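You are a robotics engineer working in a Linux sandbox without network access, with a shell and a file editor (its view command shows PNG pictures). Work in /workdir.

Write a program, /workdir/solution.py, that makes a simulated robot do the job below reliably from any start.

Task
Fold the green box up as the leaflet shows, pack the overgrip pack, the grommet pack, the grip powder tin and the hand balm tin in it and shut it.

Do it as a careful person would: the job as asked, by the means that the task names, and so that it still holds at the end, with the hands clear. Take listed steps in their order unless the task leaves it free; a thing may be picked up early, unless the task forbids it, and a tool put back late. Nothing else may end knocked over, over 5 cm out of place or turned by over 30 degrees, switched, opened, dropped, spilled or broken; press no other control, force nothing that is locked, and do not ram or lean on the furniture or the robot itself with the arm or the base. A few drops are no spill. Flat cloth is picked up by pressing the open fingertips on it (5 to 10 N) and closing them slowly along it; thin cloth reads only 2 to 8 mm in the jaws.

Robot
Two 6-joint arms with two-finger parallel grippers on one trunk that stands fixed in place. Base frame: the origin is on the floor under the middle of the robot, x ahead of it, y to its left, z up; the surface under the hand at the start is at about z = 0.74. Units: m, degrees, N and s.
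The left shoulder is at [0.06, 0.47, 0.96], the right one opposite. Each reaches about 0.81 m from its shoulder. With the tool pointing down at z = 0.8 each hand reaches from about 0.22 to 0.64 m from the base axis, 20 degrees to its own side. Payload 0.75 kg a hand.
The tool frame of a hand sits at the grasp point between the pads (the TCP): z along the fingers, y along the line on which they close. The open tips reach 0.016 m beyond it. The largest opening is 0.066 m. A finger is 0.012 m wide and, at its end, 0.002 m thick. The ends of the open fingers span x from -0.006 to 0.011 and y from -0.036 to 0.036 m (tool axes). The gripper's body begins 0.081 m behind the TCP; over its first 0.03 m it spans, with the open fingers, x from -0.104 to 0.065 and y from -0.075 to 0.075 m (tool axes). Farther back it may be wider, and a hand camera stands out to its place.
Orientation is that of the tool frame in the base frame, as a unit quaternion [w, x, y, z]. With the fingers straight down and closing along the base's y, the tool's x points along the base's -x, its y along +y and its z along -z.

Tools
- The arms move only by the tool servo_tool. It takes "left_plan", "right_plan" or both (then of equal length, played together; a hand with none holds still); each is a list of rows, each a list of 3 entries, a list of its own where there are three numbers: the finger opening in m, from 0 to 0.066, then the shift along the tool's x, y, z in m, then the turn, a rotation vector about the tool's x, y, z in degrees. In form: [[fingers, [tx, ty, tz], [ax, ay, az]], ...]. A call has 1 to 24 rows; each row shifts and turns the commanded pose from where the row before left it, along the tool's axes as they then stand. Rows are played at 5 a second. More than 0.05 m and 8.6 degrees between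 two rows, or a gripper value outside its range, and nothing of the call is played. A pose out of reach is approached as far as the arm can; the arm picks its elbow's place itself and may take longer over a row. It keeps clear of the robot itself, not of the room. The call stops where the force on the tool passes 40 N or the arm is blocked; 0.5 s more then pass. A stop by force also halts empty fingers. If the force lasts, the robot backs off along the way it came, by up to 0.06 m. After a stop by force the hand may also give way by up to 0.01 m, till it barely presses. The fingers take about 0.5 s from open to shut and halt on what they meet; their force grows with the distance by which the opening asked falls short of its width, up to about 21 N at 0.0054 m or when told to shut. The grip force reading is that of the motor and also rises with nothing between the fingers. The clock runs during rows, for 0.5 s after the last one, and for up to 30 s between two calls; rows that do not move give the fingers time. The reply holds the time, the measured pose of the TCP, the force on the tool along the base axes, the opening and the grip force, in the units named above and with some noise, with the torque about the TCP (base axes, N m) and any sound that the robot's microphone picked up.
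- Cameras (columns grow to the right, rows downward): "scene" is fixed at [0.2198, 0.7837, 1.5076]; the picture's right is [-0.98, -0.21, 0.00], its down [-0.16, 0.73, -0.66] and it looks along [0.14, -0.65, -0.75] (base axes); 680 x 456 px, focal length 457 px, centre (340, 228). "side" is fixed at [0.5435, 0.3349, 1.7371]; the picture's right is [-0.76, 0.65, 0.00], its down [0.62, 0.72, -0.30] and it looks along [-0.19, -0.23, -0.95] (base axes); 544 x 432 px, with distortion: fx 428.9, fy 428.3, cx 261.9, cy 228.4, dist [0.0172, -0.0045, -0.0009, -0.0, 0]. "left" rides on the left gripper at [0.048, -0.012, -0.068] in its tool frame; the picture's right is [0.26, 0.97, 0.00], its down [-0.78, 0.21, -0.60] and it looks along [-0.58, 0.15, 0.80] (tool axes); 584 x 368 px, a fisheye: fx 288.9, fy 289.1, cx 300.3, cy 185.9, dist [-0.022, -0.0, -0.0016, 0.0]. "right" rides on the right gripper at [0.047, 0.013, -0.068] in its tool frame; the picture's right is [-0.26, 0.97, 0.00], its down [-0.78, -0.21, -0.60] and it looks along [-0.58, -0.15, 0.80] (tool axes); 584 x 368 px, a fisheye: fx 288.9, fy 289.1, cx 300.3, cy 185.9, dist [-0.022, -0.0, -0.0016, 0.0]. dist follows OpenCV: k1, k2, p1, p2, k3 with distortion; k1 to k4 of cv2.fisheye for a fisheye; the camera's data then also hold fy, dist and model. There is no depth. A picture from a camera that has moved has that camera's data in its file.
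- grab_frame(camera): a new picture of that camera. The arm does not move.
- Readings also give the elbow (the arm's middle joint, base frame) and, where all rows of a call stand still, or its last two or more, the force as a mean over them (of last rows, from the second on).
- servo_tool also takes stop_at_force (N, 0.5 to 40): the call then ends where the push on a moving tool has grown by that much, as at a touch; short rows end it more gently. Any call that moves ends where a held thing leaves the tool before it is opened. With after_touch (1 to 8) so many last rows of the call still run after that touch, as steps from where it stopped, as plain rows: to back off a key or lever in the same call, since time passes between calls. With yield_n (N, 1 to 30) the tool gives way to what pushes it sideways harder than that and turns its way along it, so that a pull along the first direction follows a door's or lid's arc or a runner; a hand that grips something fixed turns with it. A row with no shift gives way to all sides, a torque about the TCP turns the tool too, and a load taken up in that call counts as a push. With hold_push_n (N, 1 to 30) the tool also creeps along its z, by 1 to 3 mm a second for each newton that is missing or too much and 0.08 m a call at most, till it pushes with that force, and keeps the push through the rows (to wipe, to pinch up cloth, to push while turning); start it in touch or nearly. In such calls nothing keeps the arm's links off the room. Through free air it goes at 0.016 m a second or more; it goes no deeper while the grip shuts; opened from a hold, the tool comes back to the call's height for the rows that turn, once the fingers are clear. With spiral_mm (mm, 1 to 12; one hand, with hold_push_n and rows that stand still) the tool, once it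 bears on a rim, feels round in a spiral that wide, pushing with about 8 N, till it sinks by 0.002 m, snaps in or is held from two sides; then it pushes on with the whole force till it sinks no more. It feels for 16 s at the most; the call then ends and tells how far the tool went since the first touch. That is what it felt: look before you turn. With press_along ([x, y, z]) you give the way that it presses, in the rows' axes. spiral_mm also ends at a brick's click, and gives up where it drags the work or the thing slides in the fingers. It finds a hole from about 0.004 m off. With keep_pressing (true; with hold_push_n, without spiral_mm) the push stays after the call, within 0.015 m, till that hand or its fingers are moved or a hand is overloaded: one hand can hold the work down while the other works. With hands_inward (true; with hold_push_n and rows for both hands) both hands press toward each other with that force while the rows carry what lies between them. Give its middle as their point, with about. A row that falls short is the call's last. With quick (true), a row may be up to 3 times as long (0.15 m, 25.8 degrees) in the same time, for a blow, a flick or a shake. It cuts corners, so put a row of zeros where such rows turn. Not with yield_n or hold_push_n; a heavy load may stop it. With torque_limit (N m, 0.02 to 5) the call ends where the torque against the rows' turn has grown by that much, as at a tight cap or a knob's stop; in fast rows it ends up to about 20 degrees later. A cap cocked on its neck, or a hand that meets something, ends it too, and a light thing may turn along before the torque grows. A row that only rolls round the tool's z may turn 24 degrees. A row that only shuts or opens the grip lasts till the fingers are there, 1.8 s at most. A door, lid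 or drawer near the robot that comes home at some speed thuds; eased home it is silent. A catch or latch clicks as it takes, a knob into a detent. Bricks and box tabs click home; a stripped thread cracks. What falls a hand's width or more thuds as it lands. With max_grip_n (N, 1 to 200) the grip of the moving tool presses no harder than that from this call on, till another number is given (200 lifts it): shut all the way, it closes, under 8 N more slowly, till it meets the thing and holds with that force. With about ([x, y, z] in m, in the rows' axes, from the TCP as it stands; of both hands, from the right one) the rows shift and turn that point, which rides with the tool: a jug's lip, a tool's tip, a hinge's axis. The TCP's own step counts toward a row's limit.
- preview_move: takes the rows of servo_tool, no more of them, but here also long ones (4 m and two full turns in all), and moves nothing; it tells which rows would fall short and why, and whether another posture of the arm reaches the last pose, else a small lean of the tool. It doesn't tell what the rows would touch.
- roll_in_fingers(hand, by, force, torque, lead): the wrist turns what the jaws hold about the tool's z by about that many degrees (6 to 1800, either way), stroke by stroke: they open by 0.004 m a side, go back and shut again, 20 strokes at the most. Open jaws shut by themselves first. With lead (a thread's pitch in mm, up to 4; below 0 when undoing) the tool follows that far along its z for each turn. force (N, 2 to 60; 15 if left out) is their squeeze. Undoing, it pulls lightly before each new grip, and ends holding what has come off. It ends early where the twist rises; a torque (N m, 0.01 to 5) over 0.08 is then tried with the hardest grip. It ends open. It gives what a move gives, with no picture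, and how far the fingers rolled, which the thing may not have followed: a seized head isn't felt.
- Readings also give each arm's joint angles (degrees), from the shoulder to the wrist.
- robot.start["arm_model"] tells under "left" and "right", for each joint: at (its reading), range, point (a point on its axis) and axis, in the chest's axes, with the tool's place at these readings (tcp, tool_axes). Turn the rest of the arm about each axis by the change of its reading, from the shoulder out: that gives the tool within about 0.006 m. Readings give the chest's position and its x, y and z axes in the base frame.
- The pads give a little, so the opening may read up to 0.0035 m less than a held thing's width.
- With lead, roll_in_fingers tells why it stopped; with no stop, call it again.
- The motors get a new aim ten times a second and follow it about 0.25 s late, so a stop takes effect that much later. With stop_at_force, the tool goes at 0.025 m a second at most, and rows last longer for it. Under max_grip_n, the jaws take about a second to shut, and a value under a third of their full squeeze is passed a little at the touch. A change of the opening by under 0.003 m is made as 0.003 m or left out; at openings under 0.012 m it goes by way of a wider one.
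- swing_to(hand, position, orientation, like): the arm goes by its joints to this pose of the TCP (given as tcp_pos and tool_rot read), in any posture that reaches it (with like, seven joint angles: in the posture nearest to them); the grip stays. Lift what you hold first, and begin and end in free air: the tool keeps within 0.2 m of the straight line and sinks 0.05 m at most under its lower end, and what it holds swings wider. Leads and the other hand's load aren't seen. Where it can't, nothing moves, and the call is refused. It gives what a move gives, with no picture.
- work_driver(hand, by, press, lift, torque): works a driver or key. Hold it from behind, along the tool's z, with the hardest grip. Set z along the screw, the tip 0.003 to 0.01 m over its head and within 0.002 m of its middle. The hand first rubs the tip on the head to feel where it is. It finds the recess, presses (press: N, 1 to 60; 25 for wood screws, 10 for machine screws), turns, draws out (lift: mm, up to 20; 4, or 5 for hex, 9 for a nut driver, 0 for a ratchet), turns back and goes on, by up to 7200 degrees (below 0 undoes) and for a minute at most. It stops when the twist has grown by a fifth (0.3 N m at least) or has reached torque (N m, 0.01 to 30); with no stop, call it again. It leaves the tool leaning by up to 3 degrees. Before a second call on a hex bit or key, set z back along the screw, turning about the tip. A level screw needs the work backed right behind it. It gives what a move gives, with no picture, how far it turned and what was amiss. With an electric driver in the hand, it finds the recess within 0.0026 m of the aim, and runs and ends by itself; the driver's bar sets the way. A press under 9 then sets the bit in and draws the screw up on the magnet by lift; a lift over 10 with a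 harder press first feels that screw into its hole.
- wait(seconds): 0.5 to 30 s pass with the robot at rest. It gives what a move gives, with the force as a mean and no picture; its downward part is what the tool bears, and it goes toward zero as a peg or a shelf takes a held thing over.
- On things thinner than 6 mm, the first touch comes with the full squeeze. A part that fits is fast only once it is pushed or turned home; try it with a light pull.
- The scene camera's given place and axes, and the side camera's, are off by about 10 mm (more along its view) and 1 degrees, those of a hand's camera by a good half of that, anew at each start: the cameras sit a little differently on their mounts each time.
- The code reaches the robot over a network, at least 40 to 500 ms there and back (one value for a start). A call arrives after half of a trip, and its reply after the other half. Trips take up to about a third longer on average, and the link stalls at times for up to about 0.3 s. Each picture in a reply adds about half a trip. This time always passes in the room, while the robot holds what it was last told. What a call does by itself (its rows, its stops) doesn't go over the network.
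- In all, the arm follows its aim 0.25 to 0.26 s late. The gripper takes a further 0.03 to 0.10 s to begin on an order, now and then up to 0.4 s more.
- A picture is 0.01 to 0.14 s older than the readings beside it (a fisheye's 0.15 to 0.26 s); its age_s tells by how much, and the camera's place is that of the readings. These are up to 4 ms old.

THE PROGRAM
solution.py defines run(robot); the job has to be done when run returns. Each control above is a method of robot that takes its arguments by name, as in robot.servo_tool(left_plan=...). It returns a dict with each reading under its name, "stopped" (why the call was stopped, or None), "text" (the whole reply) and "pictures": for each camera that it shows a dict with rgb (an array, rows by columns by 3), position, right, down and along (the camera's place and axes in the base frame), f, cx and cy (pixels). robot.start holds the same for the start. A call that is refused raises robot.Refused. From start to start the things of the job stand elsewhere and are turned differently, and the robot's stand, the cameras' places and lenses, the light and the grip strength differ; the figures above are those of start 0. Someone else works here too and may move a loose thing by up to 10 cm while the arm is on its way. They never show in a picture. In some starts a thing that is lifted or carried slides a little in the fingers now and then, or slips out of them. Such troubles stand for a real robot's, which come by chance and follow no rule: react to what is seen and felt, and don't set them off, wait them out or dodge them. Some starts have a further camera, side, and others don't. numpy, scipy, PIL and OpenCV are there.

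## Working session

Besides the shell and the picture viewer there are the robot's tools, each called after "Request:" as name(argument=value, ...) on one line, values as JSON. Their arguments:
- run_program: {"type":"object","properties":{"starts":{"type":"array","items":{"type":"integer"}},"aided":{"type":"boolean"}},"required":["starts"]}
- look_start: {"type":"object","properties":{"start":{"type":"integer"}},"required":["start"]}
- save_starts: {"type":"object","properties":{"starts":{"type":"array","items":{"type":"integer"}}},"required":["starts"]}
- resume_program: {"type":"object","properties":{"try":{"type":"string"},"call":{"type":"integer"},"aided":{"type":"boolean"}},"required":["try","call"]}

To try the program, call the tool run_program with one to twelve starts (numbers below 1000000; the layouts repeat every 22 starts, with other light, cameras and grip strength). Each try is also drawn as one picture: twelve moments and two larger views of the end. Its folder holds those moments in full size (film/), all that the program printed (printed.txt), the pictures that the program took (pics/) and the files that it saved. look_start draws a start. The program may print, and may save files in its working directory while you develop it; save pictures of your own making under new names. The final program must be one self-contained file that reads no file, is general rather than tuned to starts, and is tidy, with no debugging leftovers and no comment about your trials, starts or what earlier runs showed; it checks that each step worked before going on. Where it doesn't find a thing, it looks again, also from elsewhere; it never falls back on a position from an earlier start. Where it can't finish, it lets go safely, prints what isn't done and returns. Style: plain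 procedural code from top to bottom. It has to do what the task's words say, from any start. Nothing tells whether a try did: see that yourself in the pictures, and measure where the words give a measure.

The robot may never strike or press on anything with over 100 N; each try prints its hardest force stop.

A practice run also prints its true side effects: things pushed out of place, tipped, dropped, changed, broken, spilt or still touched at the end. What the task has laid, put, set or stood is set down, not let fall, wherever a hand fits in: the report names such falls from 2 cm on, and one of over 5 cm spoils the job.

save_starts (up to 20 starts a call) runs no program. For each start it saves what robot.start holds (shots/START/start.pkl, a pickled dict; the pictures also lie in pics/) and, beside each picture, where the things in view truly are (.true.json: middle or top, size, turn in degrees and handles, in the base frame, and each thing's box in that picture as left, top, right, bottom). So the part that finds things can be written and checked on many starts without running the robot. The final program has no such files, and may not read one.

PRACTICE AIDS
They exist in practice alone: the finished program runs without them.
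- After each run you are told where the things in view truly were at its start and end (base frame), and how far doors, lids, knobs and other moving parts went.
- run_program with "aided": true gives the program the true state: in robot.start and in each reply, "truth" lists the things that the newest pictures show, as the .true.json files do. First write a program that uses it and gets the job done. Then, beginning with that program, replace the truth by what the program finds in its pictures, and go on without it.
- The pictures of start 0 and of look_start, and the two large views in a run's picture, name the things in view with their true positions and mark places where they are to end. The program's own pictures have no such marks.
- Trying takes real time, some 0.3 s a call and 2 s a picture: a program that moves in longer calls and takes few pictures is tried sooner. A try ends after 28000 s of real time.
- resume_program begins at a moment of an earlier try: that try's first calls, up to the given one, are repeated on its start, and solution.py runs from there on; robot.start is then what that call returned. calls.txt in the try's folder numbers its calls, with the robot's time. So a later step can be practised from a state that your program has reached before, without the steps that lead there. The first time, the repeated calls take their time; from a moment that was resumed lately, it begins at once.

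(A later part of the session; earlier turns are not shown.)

```bash
cd /workdir && cat src/e_util.py src/f_fold.py
```

```text
# ---------------------------------------------------------------- basic moves

def attitude(heading, pitch=0.0, roll=0.0, twist=0.0):
    """Tool axes: pointing down, then pitched towards a heading and rolled (fingertips to its left)."""
    return turn(Z * heading) @ turn(X * roll) @ turn(-Y * pitch) @ turn(Z * twist) @ DOWN


def bearing(hand, point):
    return atan(*(point - SHOULDER[hand])[1::-1])


def tool(lean_x, lean_y, twist=0.0):
    """Tool axes on the box: fingertips leaning towards its x and y, closing along its y but for the twist."""
    return box_axes() @ turn(X * lean_y) @ turn(-Y * lean_x) @ turn(Z * twist) @ DOWN


def finger(point, axes, side, gap, push=(0, 0, 0)):
    """The aim that puts the inner edge of one fingertip (0: the middle between both) at a point of the box."""
    return at(*point) - side * axes[:, 1] * gap / 2000, axes, gap / 1000, box_axes() @ push


def easiest(hand, aims_for, choices, spare=2):
    """The first of the choices whose aims the hand reaches with ease, else the best."""
    return max(choices, key=lambda choice: min(spare, *[room(hand, aim) for aim in aims_for(choice)]))


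def hover(hand, point, pitch=0.0, roll=0.0, twist=0.0):
    """The open hand's aim at a point, or as near to it as the arm reaches with ease."""
    heading = bearing(hand, point)

    def aim_at(shift):
        return point + shift * turn(Z * heading)[:, 0], attitude(heading, pitch, roll, twist), OPEN, 0 * Z

    return aim_at(easiest(hand, lambda shift: [aim_at(shift)], sorted(np.arange(-0.3, 0.2, 0.02), key=abs), 5))


def raised(aim, height, opening=None):
    return aim[0] + Z * height / 1000, aim[1], aim[2] if opening is None else opening / 1000, np.zeros(3)


def fly(hand, aim, height):
    """Rise to a height in mm over the table, cross to above the aim and come down to it."""
    here = S[hand]["aim"]
    up, over = (raised(a, max(0, height - in_box(a[0])[2])) for a in (here, aim))
    midway = sum(joints_for(hand, a[0] - a[1] @ TIP, a[1]) for a in (up, over)) / 2
    move(hand, up, ((up[0] + over[0]) / 2, true_pose(hand, midway)[1]), over, step=0.035)
    if over[0][2] > aim[0][2]:
        move(hand, raised(aim, 0), step=0.02)


def pause(seconds):
    take_readings(S["robot"].wait(seconds=seconds))


def lift_off(hand, height=40):
    move(hand, raised(S[hand]["aim"], 3), raised(S[hand]["aim"], height), step=0.015)


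def clear(hand):
    """Take a hand up and out of the other one's way."""
    place = np.array([0.36, 0.4 if hand == "left" else -0.3, TABLE + 0.2])
    fly(hand, hover(hand, place), 110)


def recover(hand):
    """After a setback: let go, draw the hand back and up, and find its command again."""
    S[hand]["load"] = 0
    tip, axes = tip_pose(hand)
    loose = (tip + 0.004 * Z, axes, min(OPEN, S[hand]["opening"] + 0.016), 0 * Z)
    for aims in ([loose] * 3, [(tip - 0.03 * axes[:, 2],)], [(tip - 0.05 * axes[:, 2] + 0.04 * Z,)]):
        with suppress(Setback):
            move(hand, *aims, step=0.008, free=False, max_grip_n=200)
    with suppress(S["robot"].Refused):
        swing(hand, *tip_pose(hand))


@contextmanager
def attempt(*hands):
    """Let a step fail without ending the job."""
    try:
        yield
    except Setback as e:
        tell(f'SETBACK {e}')
        for hand in hands:
            recover(hand)


# ---------------------------------------------------------------- looking

def pictures(hand):
    return [picture(name) for name in (*S["fixed"], hand)]


def glance(hand, creases):
    """Find the box anew from where the hand is; tell whether the pictures bear the result out."""
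    pics, before, results = pictures(hand), (S["x"], S["P"]), []
    for spread, turns in ((0, 0), (0.05, 21), (0.18, 60)):
        S["x"], S["P"] = map(np.copy, before)
        if spread:
            search_box(pics, spread, turns)
        locate(pics, creases)
        results.append((agreement(pics), S["x"], S["P"]))
        if agreement(pics) > 0.78:
            break
    share, S["x"], S["P"] = max(results + [(0.55, *before)], key=lambda result: result[0])
    tell_look(results, pics)
    return share > 0.55


def look(*creases, over=None, hand="left"):
    """Find the box and the named creases' angles, from over a place on it if one is given."""
    if over is None and glance(hand, creases):
        return
    x, y = over or (0, 0)
    for point in ((x, y, 110), (x / 2, y / 2, 190), (x / 2 - 60, y / 2, 250)):
        twist = S["x"][2] - bearing(hand, at(*point))
        fly(hand, hover(hand, at(*point), 0, 0, twist) if hand == "left" else hover(hand, at(*point), 20), 100)
        if glance(hand, creases):
            return
        creases = [name for name in CREASES if name in creases or angle(name) > 10 and not locked(name)]
    raise RuntimeError("the box is not to be found")


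def search_table(name):
    """Look for a loose thing all over the table, from one place after another."""
    for x, y, z in ((0.4, -0.18, 0.26), (0.36, 0.0, 0.26), (0.52, -0.25, 0.22), (0.28, -0.25, 0.26)):
        fly("right", hover("right", np.array([x, y, TABLE + z]), 5), 110)
        place, heading, clearness = spot(name, pictures("right"), np.array([0.45, -0.1, TABLE + 0.005]), 0.33)
        if clearness > (0.45 if name == "board" else 0.7):
            S[name] = place, heading
            return
    raise RuntimeError(f"the {name} is not to be found")


def find_blank():
    """Find the fingers in the hands' pictures, and the flat blank in all."""
    pics = [tagged(pic, name) for name, pic in S["robot"].start["pictures"].items()]
    for pic in pics:
        if pic["name"] in HANDS:
            fit([pic], finger_edges, (40, 25, 12, 6, 3, 3))
            swing(pic["name"], forward(pic["name"], S[pic["name"]]["q"])[0], DOWN)
    before = S["x"], S["P"]
    for x, y in ((0.38, 0.3), (0.3, 0.2), (0.45, 0.2)):
        S["x"], S["P"] = map(np.copy, before)
        search_box(pics, 0.24, 75)
        for pic in sorted(pics, key=lambda pic: pic["name"] in HANDS):
            fit([pic], box_edges, (25, 15, 8, 4, 3))
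        if agreement(pics) > 0.75:
            return
        clear("right")
        fly("left", hover("left", np.array([x, y, TABLE + 0.28])), 0)
        pics = pictures("left")
    raise RuntimeError("the box is not to be found")


def calibrate(hand):
    """Learn an arm's true geometry by looking at the blank from several sides."""
    way = 1 if hand == "left" else -1
    for x, y, z, pitch, roll, twist in ((0, 110, 110, -5, 0, -70), (-30, 100, 80, 25, 10, -30), (-30, 80, 90, 0, 0, 70),
                                        (-20, 120, 80, 35, -10, 50), (0, 100, 70, 5, 0, 0)):
        fly(hand, hover(hand, at(x, way * y, z), pitch + 5 * (way < 0), way * roll, way * twist), 0)
        pics = [picture("scene"), picture(hand)]
        fit(pics[1:], finger_edges, (4, 3))
        before = S["x"].copy(), S["P"].copy()
        fit(pics, box_edges, (25, 12, 6, 3, 3))
        tell_look([], pics)
        if agreement(pics) < 0.6:
            S["x"], S["P"] = before
            glance(hand, ())


# ---------------------------------------------------------------- folding

SET = 0.63       # the share of a fold, beyond 12 degrees, that a crease keeps
HEADING = -8     # the box's heading that suits both arms

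# Where the fingers straddle each small panel: a point on its crease, its way out and its length.
STRADDLE = {"lid flap": ((0, 272.5), Y, 45.1), "inner wall": ((0, -136.3), -Y, 52.0)}
for sx, flank in FLANK.items():
    STRADDLE[flank + " side"] = ((86.5 * sx, 0), sx * X, 53.2)
    STRADDLE[flank + " lid wing"] = ((82.5 * sx, 217), sx * X, 44.7)


def straddle(root, out, back, tilt, gap, force=0):
    """The aim with one fingertip on the card behind a crease and the other out beyond the panel."""
    def aim_at(lean, back, tilt, gap, force):
        axes = tool(0, 0, -90 * abs(out[0])) @ turn(Y * lean)
        side = np.sign(axes[:, 1] @ box_axes() @ out)
        point = np.r_[root, 3 + 2.4 * sin(max(tilt, 0)) + 4.8 * abs(sin(lean))] - back * out
        return finger(point, turn(box_axes() @ np.cross(out, Z) * tilt) @ axes, -side, min(66, gap), -force * Z)

    lean = easiest("left", lambda lean: [aim_at(lean, 5, a, 60, 20) for a in (0, 45)], (0, -8, 8, -16, 16))
    return aim_at(lean, back, tilt, gap, force)


def land(hand, aim):
    """Come down onto the card and build up the aim's push."""
    fly(hand, raised(aim, 8), 75)
    move(hand, raised(aim, 0), between(raised(aim, 0), aim, 0.5), aim, step=0.003, free=False)


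def within_reach(aims):
    return [aim for aim in aims if room("left", aim) > -1]


def pry(crease):
    """Pin the card with one finger, press the other on a panel's edge and rock the hand to raise it."""
    (root, out, length), rest = STRADDLE[crease], max(0, slope(crease))
    reach = length * (cos(rest) - 0.1 * sin(rest))
    back = min(12, 62.5 - reach)
    land("left", straddle(root, out, back, -2, back + reach + 6, 22))
    steps = [(-2, 0), (-2, 4.5), (-2, 4.5), (0, 4.5), (2, 4.5), (4, 7.5)] + [(tilt, 7.5) for tilt in range(6, 45, 4)]
    move("left", *within_reach([straddle(root, out, back, tilt, back + reach - squeeze, 22) for tilt, squeeze in steps]),
         step=0.002, free=False)
    tell('rocked', 'left')
    pause(2)
    tip, axes, opening, push = S["left"]["aim"]
    move("left", (tip + axes[:, 1] * np.sign(axes[2, 1]) * (OPEN - opening) / 2, axes, OPEN, push / 2), step=0.004, free=False)
    lift_off("left", 25)


def upright(crease):
    """Pin the card with one finger and draw a half-raised panel upright with the other."""
    root, out, _ = STRADDLE[crease]
    back, steps = (16, [(0, 34), (8, 19)]) if crease == "inner wall" else (11, [(0, 32), (10, 14), (26, 12)])
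    land("left", straddle(root, out, back, 0, 66, 18))
    move("left", *[straddle(root, out, back, tilt, gap, 18) for tilt, gap in steps], step=0.002, free=False)
    pause(2)
    tell('upright', 'left')
    move("left", straddle(root, out, back, 0, 55 if crease == "inner wall" else 36, 10), step=0.004, free=False)
    lift_off("left", 60)
    S["x"][INDEX[crease]] = 47 if crease == "inner wall" else 61


def pinching(crease, slant, force=0, tilt=48):
    """The shut hand's aim on a panel that stands at a slant."""
    root, out, length = STRADDLE[crease]
    point = np.r_[root, 1.5] + (length - 15) * (cos(slant) * out + sin(slant) * Z)
    return finger(point, straddle(root, out, 0, min(tilt, slant - 84), 0)[1], 0, 0, -force * Z)


def pinch(crease):
    """Take a raised panel by its faces."""
    root, out, length = STRADDLE[crease]
    around = raised(straddle(root, out, 15, 0, 48), length - 20)
    if np.linalg.norm(S["left"]["aim"][0] - around[0]) > 0.03:
        fly("left", around, 75)
    move("left", around, *[pinching(crease, 84)] * 3, free=False)
    tell('pinched', 'left')


def release(crease):
    root, out, length = STRADDLE[crease]
    around = raised(straddle(root, out, 15, 0, 30), length - 16)
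    move("left", around, around, raised(around, 35), step=0.015)


def bend(crease, most):
    """Pinch an upright panel and bend it over so far that it stays up."""
    tilt = easiest("left", lambda tilt: [pinching(crease, most, 15, tilt)], (48, 43, 38, 33, 28))
    pinch(crease)
    move("left", *[pinching(crease, a, 4, tilt) for a in np.linspace(90, 86 + tilt, 6)], step=0.005, free=False)
    move("left", *[pinching(crease, a, 11, tilt) for a in np.linspace(90 + tilt, most, 6)],
         step=0.004, free=False, max_grip_n=8)
    pause(5)
    tell('bent', 'left')
    move("left", *[pinching(crease, a, 0, tilt) for a in np.linspace(most, 90, 7)],
         step=0.006, free=False, max_grip_n=200)
    release(crease)
    S["x"][INDEX[crease]] = SET * (most - 12)


def slope(crease):
    return angle(crease) + angle("wall top") * (crease == "inner wall")


def fold(crease, least, most=None):
    """Work a panel's crease until it stands by itself at the least angle or more."""
    root, out, _ = STRADDLE[crease]
    for _ in range(14):
        if slope(crease) >= least:
            return
        with attempt("left"):
            if slope(crease) < 29:
                pry(crease)
            elif slope(crease) < 52 or not most:
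                upright(crease)
            else:
                bend(crease, most)
        look(crease, over=tuple(root - 20 * out[:2]) if slope(crease) > 60 else None)
    raise RuntimeError(f"the {crease} does not come up")


def drag(hand, pose):
    """Slide the box, held by one hand, to another place on the table."""
    tip, axes, opening, push = S[hand]["aim"]
    grip, own, start, aims = in_box(tip), box_axes().T @ axes, S["x"][:3].copy(), []
    for t in np.linspace(0.2, 1, 5):
        S["x"][:3] = start + t * (pose - start)
        aims.append((at(*grip), box_axes() @ own, opening, push))
    move(hand, *aims, step=0.008, free=False)


def clear_of_board(x, least, front):
    """The box's pose, no farther left than needed, that leaves so many mm free before the floor's middle."""
    place, heading = S["board"]
    corners = place + np.array([(a, b, 0) for a in np.linspace(-0.5, 0.5, 9) for b in np.linspace(-0.5, 0.5, 13)]
                               ) * SIZE["board"] @ turn(Z * heading).T / 1000
    for y in np.arange(least, 0.36, 0.005):
        near = (corners - [x, y, 0]) @ turn(Z * HEADING) * 1000
        if not ((abs(near[:, 0]) < 100) & (near[:, 1] > -front)).any():
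            break
    return np.array([x, y, HEADING])


def tow(crease, x, least=0.2, front=215):
    """Draw the box by a raised side to where both hands work well on it."""
    pose = clear_of_board(x, least, front)
    for _ in range(3):
        if (abs(S["x"][:3] - pose) < (0.014, 0.016, 6)).all():
            return
        with attempt("left"):
            pinch(crease)
            drag("left", pose)
            release(crease)
        look(crease, over=(STRADDLE[crease][0][0] * 0.7, 0))


# A finger's sweeps round an ear: the ear's angle, and the hand's twist, opening, lean and tilt.
FIRST_SWEEP = np.array([(-15, 90, 66, 18, 2), (33, 90, 25, 18, 2), (50, 65, 16, 18, 2), (62, 45, 20, 14, 2),
                        (95, 30, 28, 5, 2), (108, 20, 33, 0, 2), (132, 10, 46, 0, 2)]).T
SECOND_SWEEP = np.array([(42, 146, 65, 14, 3), (70, 136, 46, 14, 3), (100, 112, 31, 14, 6), (125, 78, 37, 14, 12),
                         (145, 63, 58, 14, 18), (156, 56, 66, 14, 20)]).T


def turn_ear(sx, sy):
    """Pin the card beside an ear with one finger, and sweep the ear in with the other like a pair of compasses."""
    rest = angle(ear_name(sx, sy))
    second = rest > 48
    sweep, pin, most = (SECOND_SWEEP, (11, 60), 156) if second else (FIRST_SWEEP, (39, 119), 112)
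    flip = -1 if second and sx * sy > 0 else 1

    def aim_at(a, force=16):
        twist, gap, lean, tilt = (np.interp(a, sweep[0], row) for row in sweep[1:])
        axes = tool(0, 0, twist * sx * sy) @ turn(X * tilt * sy) @ turn(Y * (lean * sx - 4 * flip)) * [flip, flip, 1]
        return finger((pin[0] * sx, pin[1] * sy, 4), axes, sy * flip, gap, -force * Z)

    land("left", aim_at(rest - 22))
    move("left", *[aim_at(a) for a in np.linspace(rest - 10, most, 20)], step=0.006, free=False)
    pause(4)
    tell('swept', 'left')
    S["x"][INDEX[ear_name(sx, sy)]] = SET * (most - 20)
    move("left", *[aim_at(a, 10) for a in np.linspace(most, SET * (most - 20), 10)], step=0.006, free=False)
    lift_off("left", 70)


def square_side(sx, least):
    """Draw a side back upright if the ears have pushed it out."""
    side = FLANK[sx] + " side"
    root, out, _ = STRADDLE[side]
    for _ in range(2):
        if angle(side) >= least:
            return
        with attempt("left"):
            land("left", straddle(root, out, 25, 0, 62, 14))
            move("left", *[straddle(root, out, 25, 0, gap, 14) for gap in (17, 17, 17, 36)], step=0.003, free=False)
            lift_off("left", 70)
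        look(side, ear_name(sx, -1), ear_name(sx, 1), over=(56 * sx, 0))


def ear_name(sx, sy):
    return FLANK[sx] + (" back ear" if sy > 0 else " front ear")


def fold_ear(sx, sy, least):
    """Sweep an ear until it stays turned in by the least angle or more."""
    side, ear = FLANK[sx] + " side", ear_name(sx, sy)
    for _ in range(4):
        if angle(ear) >= least:
            return
        if not locked(side):
            square_side(sx, 74)
            tow("left side", 0.37)
        with attempt("left"):
            turn_ear(sx, sy)
        look(*[side] * (not locked(side)), ear, over=(56 * sx, 40 * sy))
    if angle(ear) < least - 8:
        raise RuntimeError(f"the {ear} does not turn in")


def fold_sides():
    fold("right side", 76, 150)
    tow("right side", 0.39)
    fold("left side", 76, 150)


def fold_ears():
    for least in (49, 78):
        for sx, sy in ((-1, 1), (1, -1), (-1, -1), (1, 1)):
            fold_ear(sx, sy, least)


def fold_lid_flaps():
    for sx in (1, -1):
        fold(FLANK[sx] + " lid wing", 86, 164)
    fold("lid flap", 50)
    for sx in (1, -1):
        look(ear_name(sx, 1), FLANK[sx] + " lid wing", over=(56 * sx, 130))
        fold_ear(sx, 1, 82)
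    tow("left side", 0.36, 0.11, 92)
```

```bash
cd /workdir && cat src/h_pack.py src/i_shut.py src/j_main.py dev/dbg.py dev/main.py dev/m1.py
```

```text
# ---------------------------------------------------------------- packing

def grasp(hand, name):
    """The open hand's aim round one of the goods, across its width."""
    place, heading = S[name]
    turns = range(0, 360, 30 if "tin" in name else 180)
    headings = sorted((heading + t for t in turns), key=lambda h: abs(wrap(h - bearing(hand, place))))
    choices = [(h, pitch, roll) for roll in (0, 8, -8, 14, -14) for pitch in (8, 0, 16, 24, 32, 40) for h in headings]

    def aim_at(choice):
        return footing(place) + 0.007 * Z, attitude(*choice), OPEN, 0 * Z

    return aim_at(easiest(hand, lambda choice: [aim_at(choice), raised(aim_at(choice), 70)], choices))


def berth(hand, slot, most):
    """The aim that sets a held thing on the box's floor, with the hand pitched no more than it has to be."""
    def aim_at(pitch):
        return finger((*slot, 10), tool(0, pitch, 90) if hand == "right" else tool(0, -pitch, -90), 0, 0)

    return aim_at(easiest(hand, lambda pitch: [aim_at(pitch)], range(0, most + 1, 2), 0))


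def inside(place):
    return (abs(in_box(place)[:2]) < (80, 70)).all()


def footing(place):
    """A place, at the height of what lies under it."""
    middle, heading = S["board"]
    on_board = (abs((place - middle) @ turn(Z * heading)) * 2000 < SIZE["board"])[:2].all()
    return np.r_[place[:2], TABLE + (CARD if inside(place) else on_board * SIZE["board"][2] / 1000)]


def sight(hand, name):
    """Look at one of the goods from above; tell whether it lies about where it was thought to."""
    (place, heading), (tip, axes, opening, push) = S[name], grasp(hand, name)
    fly(hand, (tip - 0.045 * axes[:, 2] + 0.04 * Z, axes, opening, push), 90)
    seen, turned, clearness = spot(name, [picture(hand)], footing(place), 0.04)
    tell_spot(name, seen, turned, clearness)
    if clearness < 0.7:
        clear("left")
        search_table(name)
        return False
    S[name] = footing(seen), turned
    return np.linalg.norm(seen - place) < 0.015 and abs(wrap(turned - heading, 180)) < 20


def pick(hand, name):
    width = SIZE[name][1]
    around = raised(grasp(hand, name), 0, min(66, width + 22))
    fly(hand, around, 60)
    shut = raised(around, 0, 0)
    move(hand, *[shut] * 7, free=False, max_grip_n=8)
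    tell('gripped', hand)
    if abs(S[hand]["opening"] * 1000 - width) > 6:
        raise Setback(f"the {name} is not in the hand")
    S[hand]["load"] = width / 1000
    move(hand, raised(shut, 5), raised(shut, 35), step=0.012, free=False)


def set_down(hand, name, aim):
    fly(hand, raised(aim, 14), 80 if hand == "right" else 0)
    move(hand, aim, step=0.003, free=False)
    S[hand]["load"], S[name] = 0, (footing(aim[0]), S["x"][2] + 90)
    loose = raised(aim, 0, S[hand]["opening"] * 1000 + 9)
    away = aim[0] - 0.03 * aim[1][:, 2]
    move(hand, loose, loose, (away,), (away + 0.05 * Z,), step=0.01, max_grip_n=200)


def stow(name):
    """Put one of the goods in its place; the left hand takes over where the right one falls short."""
    slot = SLOT[name]
    for round_ in range(14):
        aim = berth("right", slot, 22 if slot[1] > 0 else 32)
        direct = room("right", aim) > -1
        hand = "left" if inside(S[name][0]) and not direct else "right"
        clear("left" if hand == "right" else "right")
        with attempt(hand):
            if not sight(hand, name):
                continue
            if np.linalg.norm(in_box(S[name][0])[:2] - slot) < 9 + round_:
                return
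            pick(hand, name)
            if hand == "left":
                aim = berth("left", slot, 10)
            elif not direct:
                aim = berth("right", (slot[0], -18), 34)
            set_down(hand, name, aim)
    raise RuntimeError(f"the {name} does not go in")


def pack():
    for name in SLOT:
        if name not in S:
            clear("left")
            search_table(name)
        stow(name)


# ---------------------------------------------------------------- the lid

def from_behind(point, push=(0, 0, 0), gap=0):
    """The aim of the left hand that reaches in from behind the box, its fingers side by side."""
    return finger(point, tool(0, -42, -90), 0, gap, push)


def set_back_wall():
    """Lift the lid by its flap so far that the back wall stays half raised."""
    def pinching(wall, lid, flap, gap=0):
        return finger(on_panel("lid flap", 20, 30, wall, lid, flap, off=0), tool(0, wall + lid + flap - 90), 0, gap)

    fly("left", pinching(0, 0, 72, 40), 90)
    move("left", pinching(0, 0, 72), pinching(0, 0, 72), free=False)
    move("left", pinching(15, 9, 60), pinching(38, 10, 50), pinching(60, 10, 42), pinching(80, 10, 36), step=0.012, free=False)
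    pause(2)
    tell('lifted', 'left')
    move("left", pinching(62, 5, 48), pinching(42, 2, 60), pinching(42, 2, 60, 50), pinching(42, 2, 60, 50), step=0.012, free=False)
    lift_off("left", 45)
    tell('set')


def raise_lid():
    """Hold the box by a side, push the lid upright, and bring it over with its front edge between the fingers."""
    def on_lid(wall, lid, lean, gap=42):
        return finger(on_panel("lid", 42, 120, wall, lid, off=3), tool(0, -lean), 1, gap)

    hold = finger((-86, -36, 41), tool(0, 39, 90), 0, 0, -6 * Z)
    fly("right", raised(hold, 0, 30), 90)
    move("right", raised(hold, 0), raised(hold, 0), hold, free=False)
    tell('hold', 'right')
    set_back_wall()
    move("left", (at(42, 290, 190), None, 0), (at(42, 300, 75), tool(0, -68)), (at(42, 232, 60),))
    for stage in (32, 2, 72, 0), (50, 4, 72, 0), (68, 7, 72, 0), (86, 9, 76, 0), (86, 9, 76, 46), (88, 10, 50, 46):
        move("left", on_lid(*stage), step=0.012, free=False)
        tell('up', 'left')
    move("right", raised(hold, 0), raised(hold, 0, 24), raised(hold, 0, 24), (at(-86, -64, 72),), (at(-86, -125, 85),), step=0.012)
    for stage in (90, 18, 40), (90, 30, 28), (90, 43, 16), (90, 56, 6), (90, 56, 36):
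        move("left", on_lid(*stage), step=0.008, free=False)
        peek(); tell('up', 'left')


def tuck_flap():
    """Back the box with the left hand, and guide the flap in behind the front wall with the right one."""
    def guide(lid, flap, force, gap=55):
        facing = 70 + lid + flap
        return prod(on_panel("lid flap", -35, 26, 90, lid, flap), (0, -force * sin(facing), force * cos(facing)), gap, 10)

    move("right", prod((-35, -130, 150), gap=55, aside=10), raised(guide(54, 66, 0), 16))
    move("right", guide(54, 80, 2), guide(56, 88, 3, 44), step=0.004, free=False)
    peek(); tell('taken', 'right')
    move("left", (at(35, 30, 150),), from_behind((0, 90, 130), gap=60), from_behind((-35, 110, 48), gap=60))
    move("left", from_behind((-35, 82, 44), -2 * Y, 60), step=0.005, free=False)
    tell('backed', 'left')
    for stage in (62, 94, 3, 34), (66, 105, 4, 33), (71, 105, 4, 33), (77, 104, 4, 35):
        move("right", guide(*stage), step=0.004, free=False)
        peek(); tell(f'{stage}', 'right', 'left')
    tip, axes, opening, _ = S["right"]["aim"]
    x, y, z = in_box(tip + axes[:, 1] * opening / 2)
    steep = turn(axes[:, 0] * 20) @ axes
    move("right", finger((x, y, z), steep, 1, 46, -2 * Z), finger((x, y, z - 4), steep, 1, 66, -2 * Z), step=0.003, free=False)
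    peek(); tell('let go', 'right')
    for z in (62, 56):
        move("right", finger((x, y - 4, z), steep, 1, 66, -4 * Z), step=0.003, free=False)
        peek(); tell('press', 'right')
    pause(6)
    tell('pressed', 'right')
    move("left", from_behind((-35, 110, 50), gap=60), from_behind((-35, 120, 120), gap=60), step=0.015)
    lift_off("right", 80)


def shut_lid():
    look(over=(0, 40))
    raise_lid()
    tuck_flap()
    pause(5)
    for crease, value in SHUT.items():
        forget(INDEX[crease], 1, value)
    look(over=(0, 0))
    tell('shut')


# ---------------------------------------------------------------- the job

def survey():
    find_blank()
    for hand, other in (HANDS, HANDS[::-1]):
        move(other, ([0.3, SHOULDER[other][1] * 0.9, 1.0], attitude(0)), step=0.04)
        calibrate(hand)
    search_table("board")
    clear("right")


STEPS = ((survey, "finding the things"), (fold_sides, "raising the sides"), (fold_ears, "turning the ears in"),
         (lock_front, "locking the front wall"), (fold_lid_flaps, "folding the lid's flaps"),
         (pack, "packing the goods"), (shut_lid, "shutting the lid"))


def run(robot):
    begin(robot)
    for number, (step, _) in enumerate(STEPS):
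        try:
            step()
        except (RuntimeError, robot.Refused) as trouble:
            for hand in HANDS:
                recover(hand)
            print(f"Stopped: {trouble}. Not done: {', '.join(words for _, words in STEPS[number:])}.")
            return
import pickle, sys, os
np.set_printoptions(precision=1,suppress=True,linewidth=200)
SHORT={'front wall':'F','wall top':'T','inner wall':'I','back wall':'B','lid':'Lid','lid flap':'Fl','left side':'LS','right side':'RS','left front ear':'LFE','left back ear':'LBE','right front ear':'RFE','right back ear':'RBE','left lid wing':'LW','right lid wing':'RW'}
TRUTH={}; LOG=[]; LOCAL=False; TOLD={}
def truth_of(reply):
    return {t['name'].replace('green box ',''):t for t in reply.get('truth') or []}
OUT=[]
def say(*a):
    if LOCAL: print(*a)
    else: OUT.append(' '.join(map(str,a)))
def shot(*a,**k): pass
def vs(v,f='%.0f'): return ','.join(f%x for x in v)
def tell(tag,*hands):
    T=TRUTH; b=T.get('green box',dict(centre=(0,0),yaw=0,tilt=0)); now={SHORT[n]:T[n]['now'] for n in SHORT if n in T}
    now.update(x=b['centre'][0]*1000,y=b['centre'][1]*1000,yaw=b['yaw'],tilt=b['tilt'])
    s=' '.join(f"{n}={v:.0f}" for n,v in now.items() if abs(v-TOLD.get(n,0))>1.2); TOLD.update({n:v for n,v in now.items() if abs(v-TOLD.get(n,0))>1.2})
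    for h in hands: s+=f" |{h[0]} miss {vs(in_box(tip_pose(h)[0])-in_box(S[h]['aim'][0]))} g{S[h]['opening']*1000:.0f}/{S['reply'][h+'_finger_force']:.0f}"+('' if LOCAL else f" F {vs(S['reply'][h+'_contact_force']@box_axes())}")
    if LOCAL:
        if hands: s+=' |'+' '.join(f"{SHORT.get(a,a)}/{SHORT.get(b,b)}:{np.linalg.norm(w):.0f}".replace('left finger','L').replace('right finger','R') for (a,b),w in SIM.contacts().items() if np.linalg.norm(w)>.6 and ('table' not in(a,b) or 'finger' in a+b))
        if SIM.notes: s+=f' !!{SIM.notes}'.replace('np.float64',''); SIM.notes={}
    say(f"[{S.get('calls')}] {tag}: {s}",S['reply']['stopped'] or '',[v for k,v in S['reply'].items() if 'sound' in k or 'heard' in k] or '')
class Counting:
    def __init__(s,r): s.r=r; s.start=r.start; s.Refused=r.Refused; TRUTH.clear(); TOLD.clear(); TRUTH.update(truth_of(r.start))
    def __getattr__(s,n):
        f=getattr(s.r,n)
        def g(**k):
            v=f(**k); S['calls']=S.get('calls',0)+1
            if v.get('truth'): TRUTH.update(truth_of(v))
            if not LOCAL: LOG.append(dict({k:x for k,x in v.items() if k!='pictures'},call=S['calls'],tool=n,camera=k.get('camera'),x=S['x'].copy(),cmd={h:S[h].get('command') for h in HANDS},aim={h:S[h].get('aim') for h in HANDS},lead={h:S[h].get('lead') for h in HANDS}))
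            return v
        return g
def save(name):
    S['truth']=dict(TRUTH)
    if LOCAL: pickle.dump(({k:v for k,v in S.items() if k!='robot'},SIM.state()),open(f'/workdir/st/{name}_{SIM.startno}.pkl','wb'))
    else: pickle.dump({k:v for k,v in S.items() if k!='robot'},open(name+'.pkl','wb')); say('saved',name,'call',S.get('calls')); print(name,S.get('calls'),end='; ')
def load(robot,path):
    S.clear()
    if LOCAL: s,b=pickle.load(open(f'/workdir/st/{os.path.basename(path)[:-4]}_{SIM.startno}.pkl','rb')); SIM.restore(b); S.update(s)
    else: S.update(pickle.load(open(path,'rb')))
    S['robot']=robot; TRUTH.update(S.get('truth',{})); TRUTH.update(truth_of(S['reply']))
def quiet(f):
    def g(robot):
        try: f(Counting(robot))
        except Exception:
            import traceback; say(traceback.format_exc()); print(traceback.format_exc()[-200:])
        if not LOCAL: open('out.txt','w').write('\n'.join(OUT))
        pickle.dump(LOG,open('log.pkl','wb'))
        pass
    return g
def true_box(): b=TRUTH['green box']; return np.r_[b['centre'][:2],b['yaw']]
def local_begin(robot):
    S.clear(); S.update(robot=robot,left={},right={},x=np.zeros(83),P=np.eye(83)*1e-8,fixed=[]); take_readings(robot.start)
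    for h in HANDS: restart_command(h,0.008,0.008)
    S['bias']=np.zeros(3); cheat()
    for h in HANDS: swing(h,*tip_pose(h))
def cheat():
    S['x'][:3]=true_box()+S['bias']+(SIM.rng.normal(0,1,3)*[5e-4,5e-4,.15] if LOCAL else 0)
    for n in CREASES:
        if n in TRUTH: S['x'][INDEX[n]]=TRUTH[n]['now']
def tell_reach(h,track):
    a=min(track,key=lambda a:room(h,a)); say('REACH',h,vs(in_box(a[0])),'q',vs(joints_for(h,a[0]-a[1]@TIP,a[1])))
def where(word):
    for i in range(SIM.d.ncon):
        c=SIM.d.contact[i]; n=[SIM.m.geom(g).name for g in c.geom]
        if any(word in x for x in n): print('   ',n,vs(in_box(c.pos)),'n',vs(c.frame[:3]@box_axes(),'%.2f'),'d %.1f'%(c.dist*1000))
def peek():
    if not LOCAL: S['robot'].grab_frame(camera='scene')

def tell_look(results,pics):
    s=' '.join('%.2f'%r[0] for r in results)+' '+' '.join('%d/%d'%p['agreement'] for p in pics)
    if 'green box' in TRUTH:
        s+=' err '+vs((S['x'][:3]-true_box())*[1e3,1e3,1])+' '+' '.join(f"{SHORT[n]}~{angle(n):.0f}({TRUTH[n]['now']:.0f})" for n in CREASES if n in TRUTH and abs(angle(n)-TRUTH[n]['now'])>4.5)
    else: s+=' at '+vs(S['x'][:3]*[1e3,1e3,1])+' '+vs(S['x'][3:17])
    tell('look '+s)
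def tell_spot(n,p,h,c):
    s=f'spot {n} {c:.2f} in {vs(in_box(p))}'
    if n in TRUTH: s+=f" err {vs((p-TRUTH[n]['centre'])*1e3+[0,0,10])} {wrap(h-TRUTH[n]['yaw'],180):.0f}"
    tell(s)
def run(robot):
    names=[f.__name__ for f,_ in STEPS]; k=0
    if FROM: load(robot,f'/workdir/runs/{FROM[0]}/{FROM[1]}.pkl'); k=names.index(FROM[2])
    else: begin(robot)
    for f,_ in STEPS[k:]:
        f(); save(f.__name__)
        if f.__name__==UNTIL: break
    print('DONE')

STEPS=((lock2,''),)+STEPS[4:]
```

```bash
cd /workdir; ls; ls dev runs | head -120; cat dev/l0.py dev/l1.py; cat par flt lg
```

```text
__pycache__
bak
dev
flt
last
layouts.pkl
lg
lsim.py
mk
mont.py
off.py
out
par
pics
plot.py
poses1.pkl
replay.py
runs
shots
solution.py
src
st
start0
summ.py
t1.py
t10.py
t11.py
t12.py
t13.py
t14.py
t15.py
t16.py
t17.py
t18.py
t19.py
t2.py
t20.py
t21.py
t22.py
t23.py
t24.py
t3.py
t4.py
t5.py
t6.py
t7.py
t8.py
t9.py
v
dev:
base.py
cam.py
dbg.py
e2.py
e3.py
l0.py
l1.py
l2.py
m1.py
main.py
outline.py
r0.py
r1.py
r2.py
r3.py
sim.py
t.py
x1.py
x2.py
x3.py
x_prim.py
y0.py
y1.py
y2.py
y3.py
y4.py
y5.py
y6.py
y7.py
y8.py
z1.py
z1l.py

runs:
003_start0
004_start1
005_start1
005_start20
006_start1
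007_start1
008_start1
009_start1
010_start1
011_start1
012_start1
013_start1
014_start1
015_start1
016_start1
017_start1
018_start1
019_start1
020_start1
021_start1
021_start12
022_start1
023_start1
024_start1
025_start1
026_start1
027_start1
028_start1
029_start1
030_start1
031_start1
032_start1
033_start1
034_start0
034_start2
035_start0
035_start2
036_start0
036_start1
036_start6
037_start0
038_start0
039_start0
040_start0
041_start0
042_start0
043_start0
044_start0
045_start0
046_start0
047_start0
048_start0
049_start0
050_start1
050_start12
050_start2
050_start5
051_start1

def glance(hand,creases): cheat(); tell('look'); return True
def search_table(name):
    t=TRUTH['goods board' if name=='board' else name]; S[name]=(np.r_[t['centre'][:2],.748],t['yaw'])
def spot(name,pics,place,spread):
    t=TRUTH[name]; return np.array(t['centre'])-Z*.01+SIM.rng.normal(0,.001,3)*[1,1,0],t['yaw'],1
def picture(n): pause(.5)
def tell_spot(n,p,h,c): tell(f'spot {n} {vs(in_box(p))}')
def place(pose,**tops):
    inv={v:k for k,v in SHORT.items()}; d=SIM.d; a=SIM.m.joint('box').qposadr[0]
    d.qpos[a:a+7]=[pose[0],pose[1],.7415,cos(pose[2]/2),0,0,sin(pose[2]/2)]
    for k,t in tops.items():
        for n in ({'S':['LS','RS'],'FE':['LFE','RFE'],'BE':['LBE','RBE'],'W':['LW','RW']}.get(k,[k])):
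            i=CREASES.index(inv[n]); SIM.top[i]=t; SIM.rest[i]=.605*(t-15); d.qpos[SIM.cq[i]]=np.radians(min(90 if k=='S' else 200,SIM.rest[i]+(t-SIM.rest[i])/9))
    SIM.run(.3); TRUTH.update(truth_of(SIM.reply())); cheat()

def run(robot):
    local_begin(robot); search_table('board'); clear('right')
    r=(.7,1.1,.9,1.35)[SIM.startno%4]; SIM.M[2]=SIM.M[0]*.85/r**.5; SIM.M[1]=SIM.M[2]*r; print('T/I',r)
    for _ in range(3): place(clear_of_board(.37,.2,215),**eval(os.environ.get('C','dict(S=145,FE=150,BE=150)')),**{'T' if r<1 else 'I':62}); TOLD.update({SHORT[n]:TRUTH[n]['now'] for n in SHORT if n in TRUTH})
    upright('inner wall'); look(); S['x'][:2]+=SIM.rng.normal(0,.0015,2)
    raise_front(); roll_inner(); press_tabs(); tell(f"END clicks {S['clicks']}")
#!/bin/bash
# par files starts... : two at a time
f=$1; shift; printf '%s\n' "$@" | xargs -P2 -I{} sh -c "python lsim.py $f {} > v/o_{}.txt 2>&1"; for s in "$@"; do cat v/o_$s.txt; done
#!/bin/bash
sed 's/.FE.T:[0-9]*//g; s/[FI].[LR]FE:[0-9]*//g; s/R-*1.T:[0-9]*//g; s/  */ /g' | cut -c1-${1:-170}
#!/bin/bash
# lg run from to : compact log
awk -v a=${2:-0} -v b=${3:-99999} '{n=substr($1,2)+0} /^\[/ && n>=a && n<=b || /^REACH/' runs/$1/out.txt | sed -E 's/ [0-9]+\/[0-9]+//g; s/ +/ /g; s/\(the readings.*//; s/ :/:/' | tr '\n' ' '; echo
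```

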